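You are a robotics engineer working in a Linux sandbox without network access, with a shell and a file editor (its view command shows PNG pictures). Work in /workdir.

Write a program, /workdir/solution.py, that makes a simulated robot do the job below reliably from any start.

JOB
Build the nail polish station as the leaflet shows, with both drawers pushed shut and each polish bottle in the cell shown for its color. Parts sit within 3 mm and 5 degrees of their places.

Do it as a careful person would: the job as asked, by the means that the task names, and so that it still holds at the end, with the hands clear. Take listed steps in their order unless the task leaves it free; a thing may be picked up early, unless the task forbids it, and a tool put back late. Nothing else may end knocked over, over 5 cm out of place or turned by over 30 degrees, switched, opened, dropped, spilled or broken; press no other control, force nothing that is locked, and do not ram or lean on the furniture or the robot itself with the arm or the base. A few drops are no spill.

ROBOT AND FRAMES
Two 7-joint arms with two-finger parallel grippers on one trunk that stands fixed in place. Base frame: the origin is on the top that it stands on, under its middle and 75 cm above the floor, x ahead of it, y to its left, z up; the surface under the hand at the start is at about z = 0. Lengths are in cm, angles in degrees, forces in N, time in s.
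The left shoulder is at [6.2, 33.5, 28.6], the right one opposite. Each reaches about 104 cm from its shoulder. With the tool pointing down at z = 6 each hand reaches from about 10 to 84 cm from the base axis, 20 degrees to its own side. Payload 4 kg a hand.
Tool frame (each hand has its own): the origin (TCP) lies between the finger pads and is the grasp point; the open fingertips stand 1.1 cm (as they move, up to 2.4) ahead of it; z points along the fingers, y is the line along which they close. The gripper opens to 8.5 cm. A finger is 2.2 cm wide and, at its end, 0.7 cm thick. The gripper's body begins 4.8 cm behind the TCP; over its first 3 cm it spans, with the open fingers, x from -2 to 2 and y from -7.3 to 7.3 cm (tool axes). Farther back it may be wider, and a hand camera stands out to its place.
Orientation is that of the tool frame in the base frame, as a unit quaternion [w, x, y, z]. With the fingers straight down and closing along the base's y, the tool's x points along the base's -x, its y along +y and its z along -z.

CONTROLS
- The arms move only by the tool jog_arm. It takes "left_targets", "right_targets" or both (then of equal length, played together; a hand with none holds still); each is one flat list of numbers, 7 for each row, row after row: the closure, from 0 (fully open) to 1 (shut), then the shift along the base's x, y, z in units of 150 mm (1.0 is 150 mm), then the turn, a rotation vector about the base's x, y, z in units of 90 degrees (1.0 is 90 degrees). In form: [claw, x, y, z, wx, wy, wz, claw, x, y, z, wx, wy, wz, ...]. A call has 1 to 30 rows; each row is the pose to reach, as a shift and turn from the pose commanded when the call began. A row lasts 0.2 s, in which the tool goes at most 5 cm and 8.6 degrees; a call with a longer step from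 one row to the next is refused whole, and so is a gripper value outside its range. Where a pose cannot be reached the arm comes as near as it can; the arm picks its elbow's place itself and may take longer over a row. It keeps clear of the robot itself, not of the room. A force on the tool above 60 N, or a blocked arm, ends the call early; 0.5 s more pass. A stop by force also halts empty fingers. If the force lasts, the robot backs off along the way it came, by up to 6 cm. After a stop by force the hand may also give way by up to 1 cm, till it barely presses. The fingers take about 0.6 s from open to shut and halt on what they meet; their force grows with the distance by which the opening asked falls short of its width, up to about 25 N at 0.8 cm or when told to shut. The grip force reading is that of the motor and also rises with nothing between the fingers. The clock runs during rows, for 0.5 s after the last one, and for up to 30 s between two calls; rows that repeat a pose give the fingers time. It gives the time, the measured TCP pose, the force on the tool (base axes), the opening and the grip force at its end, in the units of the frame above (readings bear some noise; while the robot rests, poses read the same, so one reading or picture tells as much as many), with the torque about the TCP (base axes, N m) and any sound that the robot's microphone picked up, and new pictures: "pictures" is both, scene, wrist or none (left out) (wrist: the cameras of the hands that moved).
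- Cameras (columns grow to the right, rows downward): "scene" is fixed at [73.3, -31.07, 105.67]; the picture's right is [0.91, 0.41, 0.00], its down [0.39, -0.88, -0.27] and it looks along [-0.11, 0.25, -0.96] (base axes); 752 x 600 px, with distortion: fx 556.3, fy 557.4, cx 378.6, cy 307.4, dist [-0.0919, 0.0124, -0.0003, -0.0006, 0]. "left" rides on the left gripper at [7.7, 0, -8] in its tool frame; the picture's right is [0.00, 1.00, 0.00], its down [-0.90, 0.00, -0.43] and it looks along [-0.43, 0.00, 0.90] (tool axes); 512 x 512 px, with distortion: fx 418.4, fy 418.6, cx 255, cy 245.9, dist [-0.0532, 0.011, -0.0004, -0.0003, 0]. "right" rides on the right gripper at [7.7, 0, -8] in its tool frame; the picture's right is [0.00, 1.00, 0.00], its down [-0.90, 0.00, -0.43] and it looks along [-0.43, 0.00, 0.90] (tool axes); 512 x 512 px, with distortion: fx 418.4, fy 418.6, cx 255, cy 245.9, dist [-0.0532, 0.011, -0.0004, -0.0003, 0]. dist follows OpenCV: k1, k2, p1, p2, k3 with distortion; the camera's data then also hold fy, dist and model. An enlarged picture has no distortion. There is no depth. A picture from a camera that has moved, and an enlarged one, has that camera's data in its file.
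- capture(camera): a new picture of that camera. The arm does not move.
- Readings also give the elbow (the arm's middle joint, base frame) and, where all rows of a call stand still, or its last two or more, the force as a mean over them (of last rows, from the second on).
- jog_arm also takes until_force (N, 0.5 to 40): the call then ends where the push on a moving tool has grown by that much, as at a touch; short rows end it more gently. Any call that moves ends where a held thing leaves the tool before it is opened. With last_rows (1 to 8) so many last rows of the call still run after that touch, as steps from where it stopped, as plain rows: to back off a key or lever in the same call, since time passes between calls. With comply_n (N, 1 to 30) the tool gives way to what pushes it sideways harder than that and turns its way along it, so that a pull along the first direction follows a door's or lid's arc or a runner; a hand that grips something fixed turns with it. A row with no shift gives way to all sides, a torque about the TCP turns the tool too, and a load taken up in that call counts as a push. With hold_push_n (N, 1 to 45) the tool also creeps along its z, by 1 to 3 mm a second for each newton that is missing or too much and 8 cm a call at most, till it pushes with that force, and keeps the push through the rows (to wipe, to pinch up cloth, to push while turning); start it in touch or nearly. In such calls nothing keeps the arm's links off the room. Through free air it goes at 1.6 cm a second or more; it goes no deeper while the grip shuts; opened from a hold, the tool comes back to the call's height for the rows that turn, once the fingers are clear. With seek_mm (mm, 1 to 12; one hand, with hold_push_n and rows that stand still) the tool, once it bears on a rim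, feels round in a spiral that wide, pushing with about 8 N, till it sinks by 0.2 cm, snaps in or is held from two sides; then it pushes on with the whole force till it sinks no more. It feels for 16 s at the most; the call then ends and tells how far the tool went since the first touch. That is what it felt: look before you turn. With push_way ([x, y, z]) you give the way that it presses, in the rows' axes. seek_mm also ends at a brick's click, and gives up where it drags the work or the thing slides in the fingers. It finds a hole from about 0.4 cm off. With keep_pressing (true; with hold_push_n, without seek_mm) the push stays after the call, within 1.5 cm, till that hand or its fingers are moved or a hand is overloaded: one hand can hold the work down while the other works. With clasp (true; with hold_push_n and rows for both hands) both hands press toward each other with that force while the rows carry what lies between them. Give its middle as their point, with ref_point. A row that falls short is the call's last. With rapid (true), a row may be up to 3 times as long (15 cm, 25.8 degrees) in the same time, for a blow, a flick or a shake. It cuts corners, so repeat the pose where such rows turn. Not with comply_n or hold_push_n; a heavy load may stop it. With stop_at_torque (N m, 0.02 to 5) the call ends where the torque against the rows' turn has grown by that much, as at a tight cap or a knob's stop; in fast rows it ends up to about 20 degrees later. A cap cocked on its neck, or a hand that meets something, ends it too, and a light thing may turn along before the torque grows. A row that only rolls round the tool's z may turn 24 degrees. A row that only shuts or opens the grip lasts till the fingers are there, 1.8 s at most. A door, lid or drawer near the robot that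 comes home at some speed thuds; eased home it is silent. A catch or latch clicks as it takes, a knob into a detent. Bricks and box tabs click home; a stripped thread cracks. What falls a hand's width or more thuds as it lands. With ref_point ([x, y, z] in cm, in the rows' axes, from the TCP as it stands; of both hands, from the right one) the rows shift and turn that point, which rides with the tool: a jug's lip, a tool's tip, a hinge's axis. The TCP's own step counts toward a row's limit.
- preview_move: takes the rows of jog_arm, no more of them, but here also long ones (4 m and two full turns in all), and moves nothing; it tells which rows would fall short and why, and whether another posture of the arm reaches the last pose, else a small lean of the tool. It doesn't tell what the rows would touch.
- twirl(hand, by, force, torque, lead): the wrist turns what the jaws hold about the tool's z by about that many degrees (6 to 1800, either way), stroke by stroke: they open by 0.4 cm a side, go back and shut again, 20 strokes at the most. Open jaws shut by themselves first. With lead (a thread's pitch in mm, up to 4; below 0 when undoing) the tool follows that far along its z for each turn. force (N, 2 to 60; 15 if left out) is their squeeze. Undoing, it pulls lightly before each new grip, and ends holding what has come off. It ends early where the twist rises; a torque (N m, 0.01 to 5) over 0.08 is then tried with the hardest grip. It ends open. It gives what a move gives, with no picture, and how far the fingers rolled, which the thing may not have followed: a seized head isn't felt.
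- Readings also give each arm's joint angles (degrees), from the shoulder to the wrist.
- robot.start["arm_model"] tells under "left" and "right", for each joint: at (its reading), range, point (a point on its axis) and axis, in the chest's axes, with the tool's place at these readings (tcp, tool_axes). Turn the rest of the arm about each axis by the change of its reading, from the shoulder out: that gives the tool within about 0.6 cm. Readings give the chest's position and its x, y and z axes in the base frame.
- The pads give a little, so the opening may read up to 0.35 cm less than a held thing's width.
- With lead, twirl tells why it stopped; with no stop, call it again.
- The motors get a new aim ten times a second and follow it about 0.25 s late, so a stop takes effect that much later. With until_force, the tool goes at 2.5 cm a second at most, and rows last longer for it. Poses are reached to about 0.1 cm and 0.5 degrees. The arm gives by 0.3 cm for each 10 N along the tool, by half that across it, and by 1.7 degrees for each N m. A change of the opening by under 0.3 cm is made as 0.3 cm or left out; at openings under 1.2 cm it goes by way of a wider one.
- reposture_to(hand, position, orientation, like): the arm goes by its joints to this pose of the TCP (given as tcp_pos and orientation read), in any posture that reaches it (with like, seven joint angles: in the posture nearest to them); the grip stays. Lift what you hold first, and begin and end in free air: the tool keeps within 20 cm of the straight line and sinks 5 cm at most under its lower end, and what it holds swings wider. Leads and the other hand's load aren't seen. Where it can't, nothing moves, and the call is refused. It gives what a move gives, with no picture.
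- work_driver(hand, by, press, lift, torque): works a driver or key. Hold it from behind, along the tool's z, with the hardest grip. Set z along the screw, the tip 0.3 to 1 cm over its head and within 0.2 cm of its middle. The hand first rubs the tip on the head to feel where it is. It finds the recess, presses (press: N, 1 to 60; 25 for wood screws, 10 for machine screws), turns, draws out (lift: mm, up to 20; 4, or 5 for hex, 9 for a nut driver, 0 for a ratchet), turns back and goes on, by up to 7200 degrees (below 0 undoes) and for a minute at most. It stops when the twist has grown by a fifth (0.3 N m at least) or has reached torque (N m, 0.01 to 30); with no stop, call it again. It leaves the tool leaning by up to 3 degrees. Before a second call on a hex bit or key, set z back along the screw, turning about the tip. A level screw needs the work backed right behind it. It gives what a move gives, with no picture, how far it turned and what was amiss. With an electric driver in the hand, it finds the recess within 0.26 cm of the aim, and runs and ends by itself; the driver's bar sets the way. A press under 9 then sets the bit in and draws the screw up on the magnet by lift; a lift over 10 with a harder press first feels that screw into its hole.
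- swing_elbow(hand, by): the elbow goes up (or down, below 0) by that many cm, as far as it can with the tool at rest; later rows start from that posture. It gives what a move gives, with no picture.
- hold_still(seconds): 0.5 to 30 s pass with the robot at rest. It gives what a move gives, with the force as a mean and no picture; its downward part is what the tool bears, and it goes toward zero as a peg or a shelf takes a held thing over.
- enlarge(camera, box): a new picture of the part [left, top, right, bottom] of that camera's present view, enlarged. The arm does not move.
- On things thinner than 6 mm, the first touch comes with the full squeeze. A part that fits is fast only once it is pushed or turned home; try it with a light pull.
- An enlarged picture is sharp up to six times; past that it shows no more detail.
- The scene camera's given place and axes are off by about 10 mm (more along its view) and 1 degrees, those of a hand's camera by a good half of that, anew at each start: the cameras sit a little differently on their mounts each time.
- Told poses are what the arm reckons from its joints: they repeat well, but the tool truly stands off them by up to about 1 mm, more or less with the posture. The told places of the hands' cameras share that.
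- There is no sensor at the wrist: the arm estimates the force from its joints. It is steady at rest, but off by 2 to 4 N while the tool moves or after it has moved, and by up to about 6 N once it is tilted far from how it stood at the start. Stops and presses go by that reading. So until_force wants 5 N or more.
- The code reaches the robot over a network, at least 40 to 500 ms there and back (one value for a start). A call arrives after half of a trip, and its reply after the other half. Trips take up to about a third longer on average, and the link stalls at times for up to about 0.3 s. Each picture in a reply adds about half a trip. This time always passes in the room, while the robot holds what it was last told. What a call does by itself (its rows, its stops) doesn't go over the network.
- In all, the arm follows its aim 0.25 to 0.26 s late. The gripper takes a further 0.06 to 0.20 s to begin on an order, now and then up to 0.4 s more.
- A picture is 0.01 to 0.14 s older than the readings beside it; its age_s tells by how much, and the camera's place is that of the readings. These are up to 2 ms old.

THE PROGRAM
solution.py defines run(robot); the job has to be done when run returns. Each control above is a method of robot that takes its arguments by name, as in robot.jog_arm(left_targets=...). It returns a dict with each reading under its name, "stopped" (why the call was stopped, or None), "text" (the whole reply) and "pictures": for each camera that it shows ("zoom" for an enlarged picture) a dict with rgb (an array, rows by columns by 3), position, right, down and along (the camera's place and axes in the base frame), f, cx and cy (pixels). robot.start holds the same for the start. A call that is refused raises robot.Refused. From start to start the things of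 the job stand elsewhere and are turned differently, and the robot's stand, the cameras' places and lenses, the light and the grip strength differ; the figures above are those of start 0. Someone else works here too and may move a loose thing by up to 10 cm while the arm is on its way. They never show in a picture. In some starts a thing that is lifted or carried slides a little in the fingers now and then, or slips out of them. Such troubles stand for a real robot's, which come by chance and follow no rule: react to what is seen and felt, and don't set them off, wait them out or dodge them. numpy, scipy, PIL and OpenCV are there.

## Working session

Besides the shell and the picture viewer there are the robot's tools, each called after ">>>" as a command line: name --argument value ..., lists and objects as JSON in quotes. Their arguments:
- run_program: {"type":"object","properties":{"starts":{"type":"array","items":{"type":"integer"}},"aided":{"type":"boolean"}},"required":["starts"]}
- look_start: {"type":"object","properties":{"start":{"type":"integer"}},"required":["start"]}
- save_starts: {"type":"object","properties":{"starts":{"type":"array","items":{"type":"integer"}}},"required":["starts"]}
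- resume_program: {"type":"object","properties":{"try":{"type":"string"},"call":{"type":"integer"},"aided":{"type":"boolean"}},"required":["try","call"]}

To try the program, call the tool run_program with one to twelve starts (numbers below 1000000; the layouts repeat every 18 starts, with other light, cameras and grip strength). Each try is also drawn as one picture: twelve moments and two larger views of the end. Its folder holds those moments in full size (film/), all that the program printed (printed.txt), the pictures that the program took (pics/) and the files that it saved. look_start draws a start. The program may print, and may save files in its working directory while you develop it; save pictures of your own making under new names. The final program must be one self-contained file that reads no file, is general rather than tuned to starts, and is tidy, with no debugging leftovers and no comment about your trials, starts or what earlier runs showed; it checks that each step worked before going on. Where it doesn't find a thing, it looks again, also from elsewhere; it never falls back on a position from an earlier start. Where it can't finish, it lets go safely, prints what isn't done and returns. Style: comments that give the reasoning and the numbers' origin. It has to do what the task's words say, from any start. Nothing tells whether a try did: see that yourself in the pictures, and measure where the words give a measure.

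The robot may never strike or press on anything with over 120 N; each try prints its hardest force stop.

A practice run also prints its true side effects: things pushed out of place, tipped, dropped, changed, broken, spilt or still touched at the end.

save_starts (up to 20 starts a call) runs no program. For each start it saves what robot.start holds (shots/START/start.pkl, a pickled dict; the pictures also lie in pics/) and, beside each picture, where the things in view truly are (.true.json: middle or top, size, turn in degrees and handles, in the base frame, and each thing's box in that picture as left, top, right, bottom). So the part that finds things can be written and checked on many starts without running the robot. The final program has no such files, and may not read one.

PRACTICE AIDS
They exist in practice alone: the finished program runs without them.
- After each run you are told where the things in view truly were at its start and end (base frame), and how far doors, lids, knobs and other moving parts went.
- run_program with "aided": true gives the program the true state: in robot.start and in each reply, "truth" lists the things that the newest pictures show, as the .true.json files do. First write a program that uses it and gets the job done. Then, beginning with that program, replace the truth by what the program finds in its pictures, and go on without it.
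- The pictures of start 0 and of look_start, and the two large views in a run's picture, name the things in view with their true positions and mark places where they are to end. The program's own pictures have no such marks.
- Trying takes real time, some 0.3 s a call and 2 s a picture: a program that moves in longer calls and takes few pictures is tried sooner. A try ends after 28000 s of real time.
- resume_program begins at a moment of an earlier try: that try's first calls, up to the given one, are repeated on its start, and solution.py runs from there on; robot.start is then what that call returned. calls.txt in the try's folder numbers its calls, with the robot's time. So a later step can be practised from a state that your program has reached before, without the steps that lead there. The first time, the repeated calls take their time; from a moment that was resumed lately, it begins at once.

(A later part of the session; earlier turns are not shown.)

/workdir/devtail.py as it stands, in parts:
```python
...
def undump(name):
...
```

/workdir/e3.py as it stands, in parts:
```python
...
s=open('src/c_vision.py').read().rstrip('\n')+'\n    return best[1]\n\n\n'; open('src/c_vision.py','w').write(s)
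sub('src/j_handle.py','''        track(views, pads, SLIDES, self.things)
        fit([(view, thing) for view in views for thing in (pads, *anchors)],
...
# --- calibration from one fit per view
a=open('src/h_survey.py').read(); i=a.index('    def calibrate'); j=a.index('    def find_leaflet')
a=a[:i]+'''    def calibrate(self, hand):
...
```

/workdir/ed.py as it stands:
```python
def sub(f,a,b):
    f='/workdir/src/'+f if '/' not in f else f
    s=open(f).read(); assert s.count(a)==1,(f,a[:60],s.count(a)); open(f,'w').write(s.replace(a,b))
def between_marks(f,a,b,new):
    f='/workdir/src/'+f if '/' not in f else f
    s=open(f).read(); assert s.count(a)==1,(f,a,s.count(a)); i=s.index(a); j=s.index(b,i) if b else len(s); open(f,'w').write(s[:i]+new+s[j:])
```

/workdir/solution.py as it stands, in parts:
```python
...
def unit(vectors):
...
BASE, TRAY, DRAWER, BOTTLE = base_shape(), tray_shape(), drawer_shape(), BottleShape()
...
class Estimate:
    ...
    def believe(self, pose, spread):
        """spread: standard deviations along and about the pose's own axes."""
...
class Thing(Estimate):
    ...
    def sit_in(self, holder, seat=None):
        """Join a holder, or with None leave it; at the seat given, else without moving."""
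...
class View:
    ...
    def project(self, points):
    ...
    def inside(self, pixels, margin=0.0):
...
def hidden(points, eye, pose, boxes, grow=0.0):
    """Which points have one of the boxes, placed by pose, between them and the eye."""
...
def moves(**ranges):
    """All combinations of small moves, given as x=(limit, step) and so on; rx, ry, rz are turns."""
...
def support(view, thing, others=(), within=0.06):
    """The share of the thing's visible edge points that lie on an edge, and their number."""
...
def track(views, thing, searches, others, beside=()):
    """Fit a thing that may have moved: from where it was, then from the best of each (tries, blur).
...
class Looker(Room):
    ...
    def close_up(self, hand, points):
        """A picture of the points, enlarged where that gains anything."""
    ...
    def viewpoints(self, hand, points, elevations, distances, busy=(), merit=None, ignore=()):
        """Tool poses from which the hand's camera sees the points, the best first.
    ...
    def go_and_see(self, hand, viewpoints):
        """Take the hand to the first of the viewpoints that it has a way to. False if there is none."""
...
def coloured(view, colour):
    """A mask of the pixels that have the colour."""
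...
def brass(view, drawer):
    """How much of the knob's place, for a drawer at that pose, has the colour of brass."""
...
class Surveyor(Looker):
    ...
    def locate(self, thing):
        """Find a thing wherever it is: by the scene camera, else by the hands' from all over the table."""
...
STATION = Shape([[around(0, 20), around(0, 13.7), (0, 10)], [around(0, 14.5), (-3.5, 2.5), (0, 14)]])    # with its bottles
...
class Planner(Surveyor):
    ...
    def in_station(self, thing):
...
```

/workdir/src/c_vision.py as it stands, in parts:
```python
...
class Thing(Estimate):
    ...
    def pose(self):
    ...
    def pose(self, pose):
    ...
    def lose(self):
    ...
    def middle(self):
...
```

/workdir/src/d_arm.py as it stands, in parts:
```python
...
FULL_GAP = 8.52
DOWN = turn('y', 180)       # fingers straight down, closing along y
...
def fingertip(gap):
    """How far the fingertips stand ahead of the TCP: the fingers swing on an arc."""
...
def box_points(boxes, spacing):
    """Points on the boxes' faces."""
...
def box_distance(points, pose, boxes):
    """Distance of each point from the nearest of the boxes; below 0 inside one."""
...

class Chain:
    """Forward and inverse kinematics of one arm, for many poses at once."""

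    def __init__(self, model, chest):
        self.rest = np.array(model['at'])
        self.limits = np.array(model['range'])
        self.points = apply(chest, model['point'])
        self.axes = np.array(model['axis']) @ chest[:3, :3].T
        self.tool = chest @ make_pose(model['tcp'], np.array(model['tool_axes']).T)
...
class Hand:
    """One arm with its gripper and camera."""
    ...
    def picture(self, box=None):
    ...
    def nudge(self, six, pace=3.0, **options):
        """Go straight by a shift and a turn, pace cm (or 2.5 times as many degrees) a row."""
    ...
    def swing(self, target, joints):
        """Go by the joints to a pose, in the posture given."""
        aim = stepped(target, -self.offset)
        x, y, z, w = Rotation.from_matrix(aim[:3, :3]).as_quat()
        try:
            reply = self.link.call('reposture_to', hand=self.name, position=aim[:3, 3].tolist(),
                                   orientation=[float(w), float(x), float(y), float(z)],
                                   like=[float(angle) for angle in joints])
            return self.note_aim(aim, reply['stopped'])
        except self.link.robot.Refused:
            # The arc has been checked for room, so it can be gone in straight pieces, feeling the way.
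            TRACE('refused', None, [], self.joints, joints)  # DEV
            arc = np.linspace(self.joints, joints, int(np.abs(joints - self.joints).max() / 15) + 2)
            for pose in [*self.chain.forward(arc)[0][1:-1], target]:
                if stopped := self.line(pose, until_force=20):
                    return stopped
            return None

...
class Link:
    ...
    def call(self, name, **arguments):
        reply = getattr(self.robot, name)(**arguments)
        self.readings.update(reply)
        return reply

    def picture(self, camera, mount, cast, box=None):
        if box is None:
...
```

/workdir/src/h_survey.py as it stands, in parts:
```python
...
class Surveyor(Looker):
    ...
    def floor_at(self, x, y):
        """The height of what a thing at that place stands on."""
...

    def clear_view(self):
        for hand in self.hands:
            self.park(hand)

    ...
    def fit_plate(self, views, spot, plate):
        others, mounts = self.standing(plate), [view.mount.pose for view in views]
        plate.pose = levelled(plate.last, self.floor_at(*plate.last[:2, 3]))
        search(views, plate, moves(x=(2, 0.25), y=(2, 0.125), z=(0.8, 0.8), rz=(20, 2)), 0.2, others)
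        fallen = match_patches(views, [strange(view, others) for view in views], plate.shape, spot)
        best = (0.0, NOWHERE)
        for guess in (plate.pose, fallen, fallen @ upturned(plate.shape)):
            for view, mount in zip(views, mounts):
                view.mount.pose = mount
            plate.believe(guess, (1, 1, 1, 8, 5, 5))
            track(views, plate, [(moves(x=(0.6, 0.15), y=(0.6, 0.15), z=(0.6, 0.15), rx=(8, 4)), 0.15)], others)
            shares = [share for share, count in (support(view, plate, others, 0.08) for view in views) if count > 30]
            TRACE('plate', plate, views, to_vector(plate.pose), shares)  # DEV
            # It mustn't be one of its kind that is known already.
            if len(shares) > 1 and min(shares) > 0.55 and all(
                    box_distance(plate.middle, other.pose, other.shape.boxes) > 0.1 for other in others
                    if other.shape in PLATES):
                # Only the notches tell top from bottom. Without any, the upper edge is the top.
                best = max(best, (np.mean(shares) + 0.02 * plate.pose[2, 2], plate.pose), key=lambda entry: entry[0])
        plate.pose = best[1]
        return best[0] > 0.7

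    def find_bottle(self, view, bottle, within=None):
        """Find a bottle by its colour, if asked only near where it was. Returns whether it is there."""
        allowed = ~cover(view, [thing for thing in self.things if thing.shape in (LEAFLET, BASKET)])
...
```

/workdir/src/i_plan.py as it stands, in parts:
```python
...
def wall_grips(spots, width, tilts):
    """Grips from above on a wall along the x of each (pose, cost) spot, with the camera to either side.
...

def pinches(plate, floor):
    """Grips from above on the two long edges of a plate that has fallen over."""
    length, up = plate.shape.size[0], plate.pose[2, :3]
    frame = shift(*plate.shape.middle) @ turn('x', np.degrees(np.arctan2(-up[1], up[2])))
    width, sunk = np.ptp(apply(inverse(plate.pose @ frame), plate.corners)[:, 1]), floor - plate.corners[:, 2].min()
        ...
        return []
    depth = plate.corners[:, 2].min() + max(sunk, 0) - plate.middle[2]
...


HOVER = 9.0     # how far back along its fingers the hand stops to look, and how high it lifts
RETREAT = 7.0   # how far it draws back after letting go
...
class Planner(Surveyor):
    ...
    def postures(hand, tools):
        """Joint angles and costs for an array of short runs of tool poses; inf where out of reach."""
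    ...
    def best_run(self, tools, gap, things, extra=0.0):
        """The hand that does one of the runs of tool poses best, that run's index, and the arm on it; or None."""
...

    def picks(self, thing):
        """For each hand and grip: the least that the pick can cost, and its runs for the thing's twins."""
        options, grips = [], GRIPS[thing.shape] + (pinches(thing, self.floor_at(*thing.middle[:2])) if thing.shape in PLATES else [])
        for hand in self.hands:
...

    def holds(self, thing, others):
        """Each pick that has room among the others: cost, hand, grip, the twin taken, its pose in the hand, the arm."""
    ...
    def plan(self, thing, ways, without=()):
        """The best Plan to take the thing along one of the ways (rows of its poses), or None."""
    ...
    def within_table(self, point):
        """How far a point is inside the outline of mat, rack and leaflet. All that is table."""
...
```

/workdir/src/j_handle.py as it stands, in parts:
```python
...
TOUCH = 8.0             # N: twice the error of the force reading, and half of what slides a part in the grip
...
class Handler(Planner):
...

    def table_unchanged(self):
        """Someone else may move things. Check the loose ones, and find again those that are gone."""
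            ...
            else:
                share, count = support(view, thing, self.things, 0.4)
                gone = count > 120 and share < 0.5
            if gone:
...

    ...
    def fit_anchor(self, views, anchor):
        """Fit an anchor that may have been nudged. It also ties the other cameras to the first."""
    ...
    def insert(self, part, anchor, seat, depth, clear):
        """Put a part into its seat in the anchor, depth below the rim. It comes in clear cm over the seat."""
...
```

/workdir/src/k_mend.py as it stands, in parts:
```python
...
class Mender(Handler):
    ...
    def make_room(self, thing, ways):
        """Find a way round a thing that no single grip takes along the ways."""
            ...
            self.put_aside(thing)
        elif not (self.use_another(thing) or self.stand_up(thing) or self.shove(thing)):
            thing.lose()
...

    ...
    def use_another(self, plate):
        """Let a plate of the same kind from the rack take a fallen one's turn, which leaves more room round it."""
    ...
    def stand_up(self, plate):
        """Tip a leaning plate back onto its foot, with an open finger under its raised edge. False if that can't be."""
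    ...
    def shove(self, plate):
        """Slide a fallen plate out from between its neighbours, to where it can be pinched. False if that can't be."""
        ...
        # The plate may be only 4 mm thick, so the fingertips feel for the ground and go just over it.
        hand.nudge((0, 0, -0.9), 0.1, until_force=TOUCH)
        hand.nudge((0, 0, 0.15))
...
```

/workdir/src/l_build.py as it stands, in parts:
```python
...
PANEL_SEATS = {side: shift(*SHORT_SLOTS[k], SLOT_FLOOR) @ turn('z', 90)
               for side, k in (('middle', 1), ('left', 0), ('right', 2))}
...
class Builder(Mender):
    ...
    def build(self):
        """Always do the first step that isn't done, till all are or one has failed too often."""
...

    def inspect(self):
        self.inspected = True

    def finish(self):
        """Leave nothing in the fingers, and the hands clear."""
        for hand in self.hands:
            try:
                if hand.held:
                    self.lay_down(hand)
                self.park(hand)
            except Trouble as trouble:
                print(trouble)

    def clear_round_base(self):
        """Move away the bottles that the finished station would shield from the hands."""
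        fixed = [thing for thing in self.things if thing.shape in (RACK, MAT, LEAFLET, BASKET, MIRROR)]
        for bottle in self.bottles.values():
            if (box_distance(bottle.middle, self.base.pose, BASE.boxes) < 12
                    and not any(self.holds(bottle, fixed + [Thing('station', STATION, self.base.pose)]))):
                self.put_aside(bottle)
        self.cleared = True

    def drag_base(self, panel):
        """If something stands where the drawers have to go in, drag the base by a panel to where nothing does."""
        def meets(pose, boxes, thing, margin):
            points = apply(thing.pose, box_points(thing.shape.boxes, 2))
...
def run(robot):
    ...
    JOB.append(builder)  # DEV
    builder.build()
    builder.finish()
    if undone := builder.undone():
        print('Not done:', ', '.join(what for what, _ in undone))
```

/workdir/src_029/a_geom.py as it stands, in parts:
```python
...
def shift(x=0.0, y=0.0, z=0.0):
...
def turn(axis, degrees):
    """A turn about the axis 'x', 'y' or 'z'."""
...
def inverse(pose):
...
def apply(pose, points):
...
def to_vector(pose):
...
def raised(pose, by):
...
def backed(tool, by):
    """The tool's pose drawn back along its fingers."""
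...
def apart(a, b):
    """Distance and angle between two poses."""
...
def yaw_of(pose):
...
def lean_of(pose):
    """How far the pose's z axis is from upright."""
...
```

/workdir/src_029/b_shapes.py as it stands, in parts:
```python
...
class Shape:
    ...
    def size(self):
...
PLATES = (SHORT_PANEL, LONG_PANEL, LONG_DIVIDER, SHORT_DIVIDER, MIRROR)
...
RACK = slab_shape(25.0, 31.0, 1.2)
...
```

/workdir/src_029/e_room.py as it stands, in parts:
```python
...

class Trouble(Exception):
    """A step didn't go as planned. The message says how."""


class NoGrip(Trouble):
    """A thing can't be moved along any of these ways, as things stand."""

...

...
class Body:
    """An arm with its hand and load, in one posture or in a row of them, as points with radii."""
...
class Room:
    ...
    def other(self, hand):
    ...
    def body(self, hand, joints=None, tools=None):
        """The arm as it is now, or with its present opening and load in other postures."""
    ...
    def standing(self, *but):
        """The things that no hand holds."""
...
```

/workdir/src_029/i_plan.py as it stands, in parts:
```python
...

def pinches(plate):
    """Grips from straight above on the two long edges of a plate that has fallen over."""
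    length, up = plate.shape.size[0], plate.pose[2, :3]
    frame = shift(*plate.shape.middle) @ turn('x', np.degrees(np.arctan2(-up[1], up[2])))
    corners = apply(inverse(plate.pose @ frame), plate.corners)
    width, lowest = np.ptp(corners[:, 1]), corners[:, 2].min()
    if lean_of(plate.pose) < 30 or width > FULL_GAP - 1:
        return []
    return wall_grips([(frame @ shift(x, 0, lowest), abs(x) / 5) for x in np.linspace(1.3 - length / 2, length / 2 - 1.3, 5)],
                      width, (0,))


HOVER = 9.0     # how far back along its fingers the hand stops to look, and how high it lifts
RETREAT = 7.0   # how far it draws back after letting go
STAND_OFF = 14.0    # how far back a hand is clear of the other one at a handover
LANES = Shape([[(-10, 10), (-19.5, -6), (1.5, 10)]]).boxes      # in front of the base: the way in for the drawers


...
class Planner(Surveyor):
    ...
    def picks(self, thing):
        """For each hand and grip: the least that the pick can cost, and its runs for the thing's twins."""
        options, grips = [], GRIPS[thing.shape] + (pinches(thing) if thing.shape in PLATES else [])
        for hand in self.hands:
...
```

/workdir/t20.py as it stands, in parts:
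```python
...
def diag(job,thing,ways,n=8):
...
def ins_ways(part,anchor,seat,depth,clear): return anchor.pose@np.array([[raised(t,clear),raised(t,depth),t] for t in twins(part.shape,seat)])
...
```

```bash
cd /workdir && python - <<'E'
from ed import *
between_marks('src/i_plan.py',"def pinches(plate, floor):","HOVER = 9.0",'''def pinches(plate):
    """Grips from above on the two long edges of a plate that has fallen over: square to its face, or upright."""
    length, up, grips = plate.shape.size[0], plate.pose[2, :3], []
    upright = np.degrees(np.arctan2(-up[1], up[2]))
    square = 90 * np.sign(upright)
    for roll in np.linspace(square, upright, int(abs(upright - square) / 12) + 1):
        frame = shift(*plate.shape.middle) @ turn('x', roll)
        corners = apply(inverse(plate.pose @ frame), plate.corners)
        width, depth = np.ptp(corners[:, 1]), corners[:, 2].min()
        # Down to its lowest edge, or 2 mm less if something is in the way there.
        spots = [(frame @ shift(x, 0, depth + less), abs(x) / 5 + 3 * less)
                 for x in np.linspace(0.8 - length / 2, length / 2 - 0.8, 7) for less in (0, 0.2)]
        grips += wall_grips(spots, width, (0,)) if lean_of(plate.pose) > 30 and width < FULL_GAP - 1 else []
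    return grips


''')
sub('src/i_plan.py',"(pinches(thing, self.floor_at(*thing.middle[:2])) if thing.shape in PLATES else [])","(pinches(thing) if thing.shape in PLATES else [])")
E
grep -n "def pinches" -A18 src/i_plan.py | tail -6
cat > t23.py <<'E'
exec(open('t20.py').read().split("if __name__")[0])
class Done(Exception): pass
def stub(name):
    def f(self,*a,**k): raise Done(name+' '+' '.join(getattr(x,'name','') for x in a))
    return f
for n in ('hand_over','put_aside','lay_down','travel'): setattr(Builder,n,stub(n))
Hand.set_gap=lambda s,g:None
def TRACE(tag,*a,**k):
    if tag in('stand','shove'): print('   ',tag,a[2:])
def decide(job,t,ways):
    t0=time.time()
    if job.plan(t,ways): r='direct'
    else:
        try: job.make_room(t,ways); r='use_another'
        except (Done,Trouble) as e: r=str(e)
    print('  ->',r,round(time.time()-t0),'s')
if __name__=='__main__':
  for run,c,k in (('031_start14',70,None),('031_start14',119,None),('031_start3',65,None),('031_start7',67,None),('031_start7',115,None),('031_start7',252,None),('031_start13',136,None),('029_start13',None,None)):
    if c is None: c=sorted(int(f.split('_')[-1][:-4]) for f in glob.glob(f'runs/{run}/ck_*.pkl'))[2]
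    job,_=undump(f'runs/{run}/ck_{c}.pkl')
    loose=[p for p in job.plates[:3] if not p.holder and lean_of(p.pose)>30]
    for t in loose:
        job,_=undump(f'runs/{run}/ck_{c}.pkl'); t=min(job.plates[:3],key=lambda p:apart(p.pose,t.pose)[0])
        for p in job.plates[:3]:
            if p is not t and p.holder is not job.base: p.lose()
        ways=ins_ways(t,job.base,PANEL_SEATS['right'],1,6.5)
        print(run,c,'in rack',to_vector(inverse(job.rack.pose)@t.pose@shift(*t.shape.middle))[:3],'lean %.0f'%lean_of(t.pose)); decide(job,t,ways)
E
python t23.py
```

```text
67-    return grips
68-
69-
70-HOVER = 9.0     # how far back along its fingers the hand stops to look, and how high it lifts
71-RETREAT = 7.0   # how far it draws back after letting go
72-STAND_OFF = 14.0    # how far back a hand is clear of the other one at a handover
031_start14 70 in rack [5.25 -2.84 1.26] lean 88
    shove ('right', 3, 0, np.int64(2), np.float64(-0.20789118673920443))
  -> put_aside red bottle 1 s
031_start14 119 in rack [5.24 -2.77 1.26] lean 88
    shove ('right', 3, 0, np.int64(2), np.float64(-0.20789118673920443))
  -> put_aside red bottle 1 s
031_start14 119 in rack [-13.45 -3.1 1.01] lean 72
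  -> hand_over short panel  3 s
031_start3 65 in rack [4.93 -2.43 1.27] lean 90
  -> the fingers cannot get at the short panel 3 s
031_start7 67 in rack [3.93 -2.93 2.41] lean 61
  -> hand_over short panel  11 s
031_start7 115 in rack [3.96 -2.91 2.41] lean 61
  -> hand_over short panel  10 s
031_start7 115 in rack [-9.12 -6.25 2.54] lean 73
    stand (np.int64(6),)
  -> travel right  0 s
031_start7 252 in rack [-9.41 -6.11 2.52] lean 77
    stand (np.int64(0),)
  -> travel right  0 s
031_start13 136 in rack [-3.14 -3.27 1.38] lean 90
    shove ('right', 3, 0, np.int64(2), np.float64(0.5396823002535271))
  -> travel right  1 s
029_start13 67 in rack [3.95 -2.95 2.37] lean 60
  -> hand_over short panel  11 s
```

```bash
cd /workdir && python - <<'E'
from ed import *
sub('src/i_plan.py',"(pinches(thing) if thing.shape in PLATES else [])","(pinches(thing) if self.lies_open(thing) else [])")
sub('src/i_plan.py',"        grips += wall_grips(spots, width, (0,)) if lean_of(plate.pose) > 30 and width < FULL_GAP - 1 else []\n","        grips += wall_grips(spots, width, (0,)) if width < FULL_GAP - 1 else []\n")
sub('src/i_plan.py',"    def picks(self, thing):",'''    def lies_open(self, thing):
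        """Whether a thing is a plate that has fallen over, with no edge down in a slot where it gives no hold."""
        return (thing.shape in PLATES and lean_of(thing.pose) > 30
                and all(z > self.floor_at(x, y) - 0.3 for x, y, z in thing.corners))

    def picks(self, thing):''')
E
cat > t24.py <<'E'
exec(open('t23.py').read().split("if __name__=='__main__':\n  for run,c,k")[0])
job,_=undump('runs/031_start3/ck_65.pkl'); plate=job.plates[0]
for p in job.plates[1:3]: p.lose()
self=job
start, others = plate.pose, self.standing(plate, *self.loose())
outline = apply(start, box_points(plate.shape.boxes, 0.8))
def rooms(step): return np.array([box_distance(outline + step, other.pose, other.shape.boxes).min() for other in others])
print(rooms(0),[o.name for o in others])
pushes = [backed(turn('y', lean) @ turn('z', spin) @ DOWN, fingertip(0)) for lean in (0, -15) for spin in range(0, 360, 90)]
for distance, quarter in itertools.product((3, 4, 5, 7, 10), range(4)):
    frame = shift(*plate.middle[:2], self.floor_at(*plate.middle[:2])) @ turn('z', yaw_of(start) + 90 * quarter)
    rear, step = apply(inverse(frame), outline)[:, 0].min(), distance * frame[:3, 0]
    bad=any(np.any(rooms(share * step) < np.minimum(rooms(0) - 0.3, 0.2)) for share in (0.25, 0.5, 0.75, 1))
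    if bad: continue
    plate.pose = shift(*step) @ start
    w=self.within_table(plate.middle); hold = next(self.holds(plate, others), None)
    plate.pose = start
    stages = [shift(rear - 1.8, 0, 8), shift(rear - 1.8, 0, 0.5), shift(rear - 0.9 + distance, 0, 0.5)]
    runs = np.array([[frame @ stage @ push for stage in stages] for push in pushes])
    print(distance,quarter,w,bool(hold),bool(self.best_run(runs,0.0,others)))
h=job.hands[1]; j,c=job.postures(h,runs); print(c)
for k in range(8): print(why(Body(h,j[k],runs[k],0.0),others))
print('case 7'); job,_=undump('runs/031_start7/ck_252.pkl'); t=[p for p in job.plates[:3] if not p.holder][0]
print(job.lies_open(t),t.corners[:,2],[job.floor_at(*c[:2]) for c in t.corners]); diag(job,t,ins_ways(t,job.base,PANEL_SEATS['right'],1,6.5),4)
E
python t24.py
```

```text
[60.29 72.22 54.58 21.2 10.79 -0.25 997.62 997.62 3.16 7.26 2.14 0 8 11.22 35.72 13.64] ['mast', 'arm foot', 'arm foot', 'leaflet', 'base', 'rack', 'short panel', 'short panel', 'long panel', 'long divider', 'short divider', 'short divider', 'short divider', 'mirror', 'mat', 'basket']
3 1 13.076501213140673 True False
3 2 10.100587764499057 False False
4 1 13.068509692707408 True False
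4 2 9.100620140832797 True False
5 1 12.428055495843457 True False
5 2 8.100651843793909 True False
7 1 10.42809385083769 False False
7 2 6.100715923088759 False False
10 2 3.100811031972091 True False
[0 0 0 0 0.25 0.25 0.25 0.25]
['long panel -0.14 pose1 at [1.5 2.4 -1.3]', 'mirror 0.49 pose1 at [9.9 -1.8 -8.3]']
['long panel -0.19 pose1 at [1.5 1.8 -1.3]', 'rack 0.50 pose1 at [-1.1 -0.6 2.4]']
['long panel -0.14 pose1 at [-1.5 -2.4 -1.3]', 'rack 0.50 pose1 at [-1.1 -0.7 2.4]']
['long panel -0.19 pose1 at [-1.5 -1.8 -1.3]', 'rack 0.50 pose1 at [-1.1 -0.6 2.4]']
['mirror -0.60 pose1 at [7.3 -1.8 -8.3]', 'long panel -0.29 pose1 at [1.1 1.3 0.1]']
['mirror -0.50 pose1 at [-0.9 6.5 -9.4]', 'long panel -0.27 pose1 at [-1.5 0.6 -1.7]']
['long panel -0.29 pose1 at [-1.1 -1.4 0.1]', 'mirror 0.20 pose1 at [-5.8 -0.6 -9.5]']
['mirror -0.50 pose1 at [0.9 -6.5 -9.4]', 'long panel -0.27 pose1 at [1.5 -0.6 -1.7]']
case 7
True [1.13 2.32 1.71 2.9 2.14 3.33 2.72 3.91] [0.0, np.float64(1.2), 0.0, np.float64(1.2), np.float64(1.2), np.float64(1.2), np.float64(1.2), np.float64(1.2)]
```

```bash
cd /workdir && python - <<'E'
from ed import *
between_marks('src/i_plan.py',"        # Down to its lowest edge, or 2 mm less","    return grips\n",'''        # A corner of the fingertips goes down to its lowest edge, or 2 mm less if something is in the way there.
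        for tilt, less in itertools.product((0, -20, 20), (0, 0.2)) if width < FULL_GAP - 1 else ():
            grips += wall_grips([(frame @ shift(x, 0, depth + less + 1.1 * np.sin(np.radians(abs(tilt)))), abs(x) / 5 + 3 * less + abs(tilt) / 20)
                                 for x in np.linspace(0.8 - length / 2, length / 2 - 0.8, 7)], width, (tilt,))
''')
sub('src/k_mend.py',"(self.use_another(thing) or self.stand_up(thing) or self.shove(thing))","(self.use_another(thing) or self.lies_open(thing) and self.shove(thing) or self.stand_up(thing))")
sub('src/k_mend.py',"""        pushes = [backed(turn('y', lean) @ turn('z', spin) @ DOWN, fingertip(0)) for lean in (0, -15) for spin in range(0, 360, 90)]
""","""        # The shut fingertips push with their narrow side or with their back.
        pushes = [backed(turn('y', lean) @ shift(-half) @ turn('z', spin + flip) @ DOWN, fingertip(0))
                  for lean in (0, -15, 10) for spin, half in ((0, 1.1), (90, 0.65)) for flip in (0, 180)]
""")
sub('src/k_mend.py',"[shift(rear - 1.8, 0, 8), shift(rear - 1.8, 0, 0.5), shift(rear - 0.9 + distance, 0, 0.5)]","[shift(rear - 0.6, 0, 8), shift(rear - 0.6, 0, 0.7), shift(rear + distance, 0, 0.7)]")
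sub('src/k_mend.py',"hand.nudge((0, 0, -0.9), 0.1, until_force=TOUCH)","hand.nudge((0, 0, -1.1), 0.1, until_force=TOUCH)")
E
sed -n '/def pinches/,/return grips/p' src/i_plan.py; python t23.py
```

```text
def pinches(plate):
    """Grips from above on the two long edges of a plate that has fallen over: square to its face, or upright."""
    length, up, grips = plate.shape.size[0], plate.pose[2, :3], []
    upright = np.degrees(np.arctan2(-up[1], up[2]))
    square = 90 * np.sign(upright)
    for roll in np.linspace(square, upright, int(abs(upright - square) / 12) + 1):
        frame = shift(*plate.shape.middle) @ turn('x', roll)
        corners = apply(inverse(plate.pose @ frame), plate.corners)
        width, depth = np.ptp(corners[:, 1]), corners[:, 2].min()
        # A corner of the fingertips goes down to its lowest edge, or 2 mm less if something is in the way there.
        for tilt, less in itertools.product((0, -20, 20), (0, 0.2)) if width < FULL_GAP - 1 else ():
            grips += wall_grips([(frame @ shift(x, 0, depth + less + 1.1 * np.sin(np.radians(abs(tilt)))), abs(x) / 5 + 3 * less + abs(tilt) / 20)
                                 for x in np.linspace(0.8 - length / 2, length / 2 - 0.8, 7)], width, (tilt,))
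    return grips
031_start14 70 in rack [5.25 -2.84 1.26] lean 88
  -> the fingers cannot get at the short panel 0 s
031_start14 119 in rack [5.24 -2.77 1.26] lean 88
  -> the fingers cannot get at the short panel 0 s
031_start14 119 in rack [-13.45 -3.1 1.01] lean 72
  -> hand_over short panel  6 s
031_start3 65 in rack [4.93 -2.43 1.27] lean 90
    shove ('right', 4, 2, np.int64(8), np.float64(0.746446044969318))
  -> travel right  4 s
031_start7 67 in rack [3.93 -2.93 2.41] lean 61
    stand (np.int64(14),)
  -> travel right  0 s
031_start7 115 in rack [3.96 -2.91 2.41] lean 61
    stand (np.int64(15),)
  -> travel right  0 s
031_start7 115 in rack [-9.12 -6.25 2.54] lean 73
  -> hand_over short panel  2 s
031_start7 252 in rack [-9.41 -6.11 2.52] lean 77
  -> hand_over short panel  2 s
031_start13 136 in rack [-3.14 -3.27 1.38] lean 90
    shove ('right', 3, 0, np.int64(11), np.float64(0.5396823002535271))
  -> travel right  3 s
029_start13 67 in rack [3.95 -2.95 2.37] lean 60
    stand (np.int64(1),)
  -> travel right  3 s
```

```bash
cd /workdir && python - <<'E'
from ed import *
between_marks('src/i_plan.py',"    def lies_open(self, thing):","    def picks(self, thing):","")
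sub('src/h_survey.py',"    def clear_view(self):",'''    def lies_open(self, thing):
        """Whether a thing is a plate that has fallen over, and not so that its foot is caught in a slot of the rack."""
        x, y, _ = min(thing.corners, key=lambda corner: corner[2])
        return thing.shape in PLATES and lean_of(thing.pose) > (70 if self.floor_at(x, y) == RACK.size[2] else 30)

    def clear_view(self):''')
sub('src/h_survey.py',"""        plate.pose = best[1]
        return best[0] > 0.7
""","""        plate.pose = best[1]
        if self.lies_open(plate):       # from so far off, it may seem to lie up to 4 mm inside the ground
            plate.pose = raised(plate.pose, np.clip(max(self.floor_at(x, y) - z for x, y, z in plate.corners), 0, 0.4))
        return best[0] > 0.7
""")
E
sed -i "s/        ways=ins_ways(t,job.base,PANEL_SEATS\['right'\],1,6.5)/        if job.lies_open(t): t.pose=raised(t.pose, np.clip(max(job.floor_at(x, y) - z for x, y, z in t.corners), 0, 0.4))\n&/" t23.py; python t23.py
```

```text
031_start14 70 in rack [5.25 -2.84 1.6] lean 88
    shove ('right', 3, 0, np.int64(11), np.float64(-0.18060499490466048))
  -> put_aside red bottle 4 s
031_start14 119 in rack [5.24 -2.77 1.6] lean 88
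    shove ('right', 3, 0, np.int64(9), np.float64(-0.18060499490466048))
  -> put_aside red bottle 4 s
031_start14 119 in rack [-13.45 -3.1 1.29] lean 72
  -> hand_over short panel  6 s
031_start3 65 in rack [4.93 -2.43 1.52] lean 90
    shove ('right', 3, 2, np.int64(8), np.float64(1.6961395350161925))
  -> travel right  4 s
031_start7 67 in rack [3.93 -2.93 2.41] lean 61
    stand (np.int64(14),)
  -> travel right  0 s
031_start7 115 in rack [3.96 -2.91 2.41] lean 61
    stand (np.int64(15),)
  -> travel right  0 s
031_start7 115 in rack [-9.12 -6.25 2.54] lean 73
  -> hand_over short panel  2 s
031_start7 252 in rack [-9.41 -6.11 2.52] lean 77
  -> hand_over short panel  2 s
031_start13 136 in rack [-3.14 -3.27 1.52] lean 90
    shove ('right', 3, 0, np.int64(11), np.float64(0.540882647826195))
  -> travel right  3 s
029_start13 67 in rack [3.95 -2.95 2.37] lean 60
    stand (np.int64(1),)
  -> travel right  3 s
```

```bash
cd /workdir && python - <<'E'
from ed import *
between_marks('src/l_build.py',"    def inspect(self):","    def finish(self):",'''    def inspect(self):
        """Look at the finished station from the front. What is not in its place after all is done again."""
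        self.locate(self.base)
        parts = [thing for thing in self.things if self.in_station(thing)]
        points, hand = apply(self.base.pose, box_points(STATION.boxes, 4)), self.hands[int(self.base.pose[0, 1] < 0)]
        views = [self.close_up(None, points)]
        for hand in sorted(self.hands, key=lambda hand: hand.side * self.base.pose[1, 1]):
            if self.go_and_see(hand, self.viewpoints(hand, points, (35, 50), (34, 40), [self.body(self.other(hand))],
                                                     lambda eye: unit(self.base.middle - eye) @ self.base.pose[:3, 1], parts)):
                views.insert(0, self.picture(hand))
                break
        self.fit_anchor(views, self.base)
        TRACE('inspect', self.base, views, *['%s %.2f/%d' % (part.name.split()[-1][:3], *support(views[0], part, self.things, 0.1)) for part in parts])  # DEV
        for drawer in self.drawers:
            seat = drawer.seat
            drawer.sit_in(None)
            drawer.believe(drawer.pose, (0.05, 0.5, 0.05, 0.2, 0.2, 0.2))
            share = track(views[:1], drawer, [(moves(y=(3, 0.1)), 0.1)], self.things)
            out = (inverse(self.base.pose @ seat) @ drawer.pose)[1, 3]
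            TRACE('drawer', drawer, [], out, share, [brass(view, drawer.pose) for view in views])  # DEV
            drawer.sit_in(self.base, seat)
        TRACE('colours', None, [], [[self.colour_share(view, bottle) for view in views] for bottle in self.bottles.values()])  # DEV
        self.inspected = True

''')
sub('src/l_build.py',"        points, hand = apply(self.base.pose, box_points(STATION.boxes, 4)), self.hands[int(self.base.pose[0, 1] < 0)]\n","        points = apply(self.base.pose, box_points(STATION.boxes, 4))\n")
between_marks('src/j_handle.py',"    def table_unchanged(self):","            else:\n                share, count",'''    def colour_share(self, view, bottle):
        """How much of what should show of a bottle has its colour; nan if too little should show to tell."""
        axis = apply(bottle.pose, [(0, 0, z) for z in np.arange(1, 6.6, 0.25)])
        pixels = view.project(axis)
        screens = [(other.pose, other.shape.boxes) for other in self.standing(bottle)] + view.blockers
        seen = view.inside(pixels, 1) & ~np.any([hidden(axis, view.pose[:3, 3], *screen, 0.5) for screen in screens], axis=0)
        column, row = np.round(pixels[seen]).astype(int).T
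        return coloured(view, bottle.name.split()[0])[row, column].mean() if seen.mean() > 0.35 else np.nan

    def table_unchanged(self):
        """Someone else may move things. Check the loose ones, and find again those that are gone."""
        view = self.picture()
        for thing in self.loose() + [self.base]:
            if thing.shape is BOTTLE:
                gone = self.colour_share(view, thing) < 0.3
''')
between_marks('src/e_room.py',"class Trouble(Exception):","class NoGrip","")
sub('src/d_arm.py',"class Chain:",'''class Trouble(Exception):
    """A step didn't go as planned. The message says how."""


class Chain:''')
sub('src/d_arm.py',"        except self.link.robot.Refused:\n","        except Trouble:\n")
sub('src/d_arm.py',"""        reply = getattr(self.robot, name)(**arguments)
""","""        try:
            reply = getattr(self.robot, name)(**arguments)
        except self.robot.Refused as refusal:
            raise Trouble(f'the robot refused {name}: {refusal}') from refusal
""")
sub('src/l_build.py',"""    builder.build()
    builder.finish()
""","""    try:
        builder.build()
    finally:
        builder.finish()
""")
E
./mk.sh full.py; python -c "import ast;ast.parse(open('solution.py').read())"; python -m pyflakes solution.py 2>&1 | head; sed -n '/def table_unchanged/,/return True/p' src/j_handle.py; rm -rf src_032; cp -r src src_032
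```

```text
python3.13: No module named pyflakes
    def table_unchanged(self):
        """Someone else may move things. Check the loose ones, and find again those that are gone."""
        view = self.picture()
        for thing in self.loose() + [self.base]:
            if thing.shape is BOTTLE:
                gone = self.colour_share(view, thing) < 0.3
            else:
                share, count = support(view, thing, self.things, 0.4)
                gone = count > 120 and share < 0.5
            if gone:
                TRACE('gone', thing, [view])  # DEV
                self.locate(thing)
                return False
        return True
```

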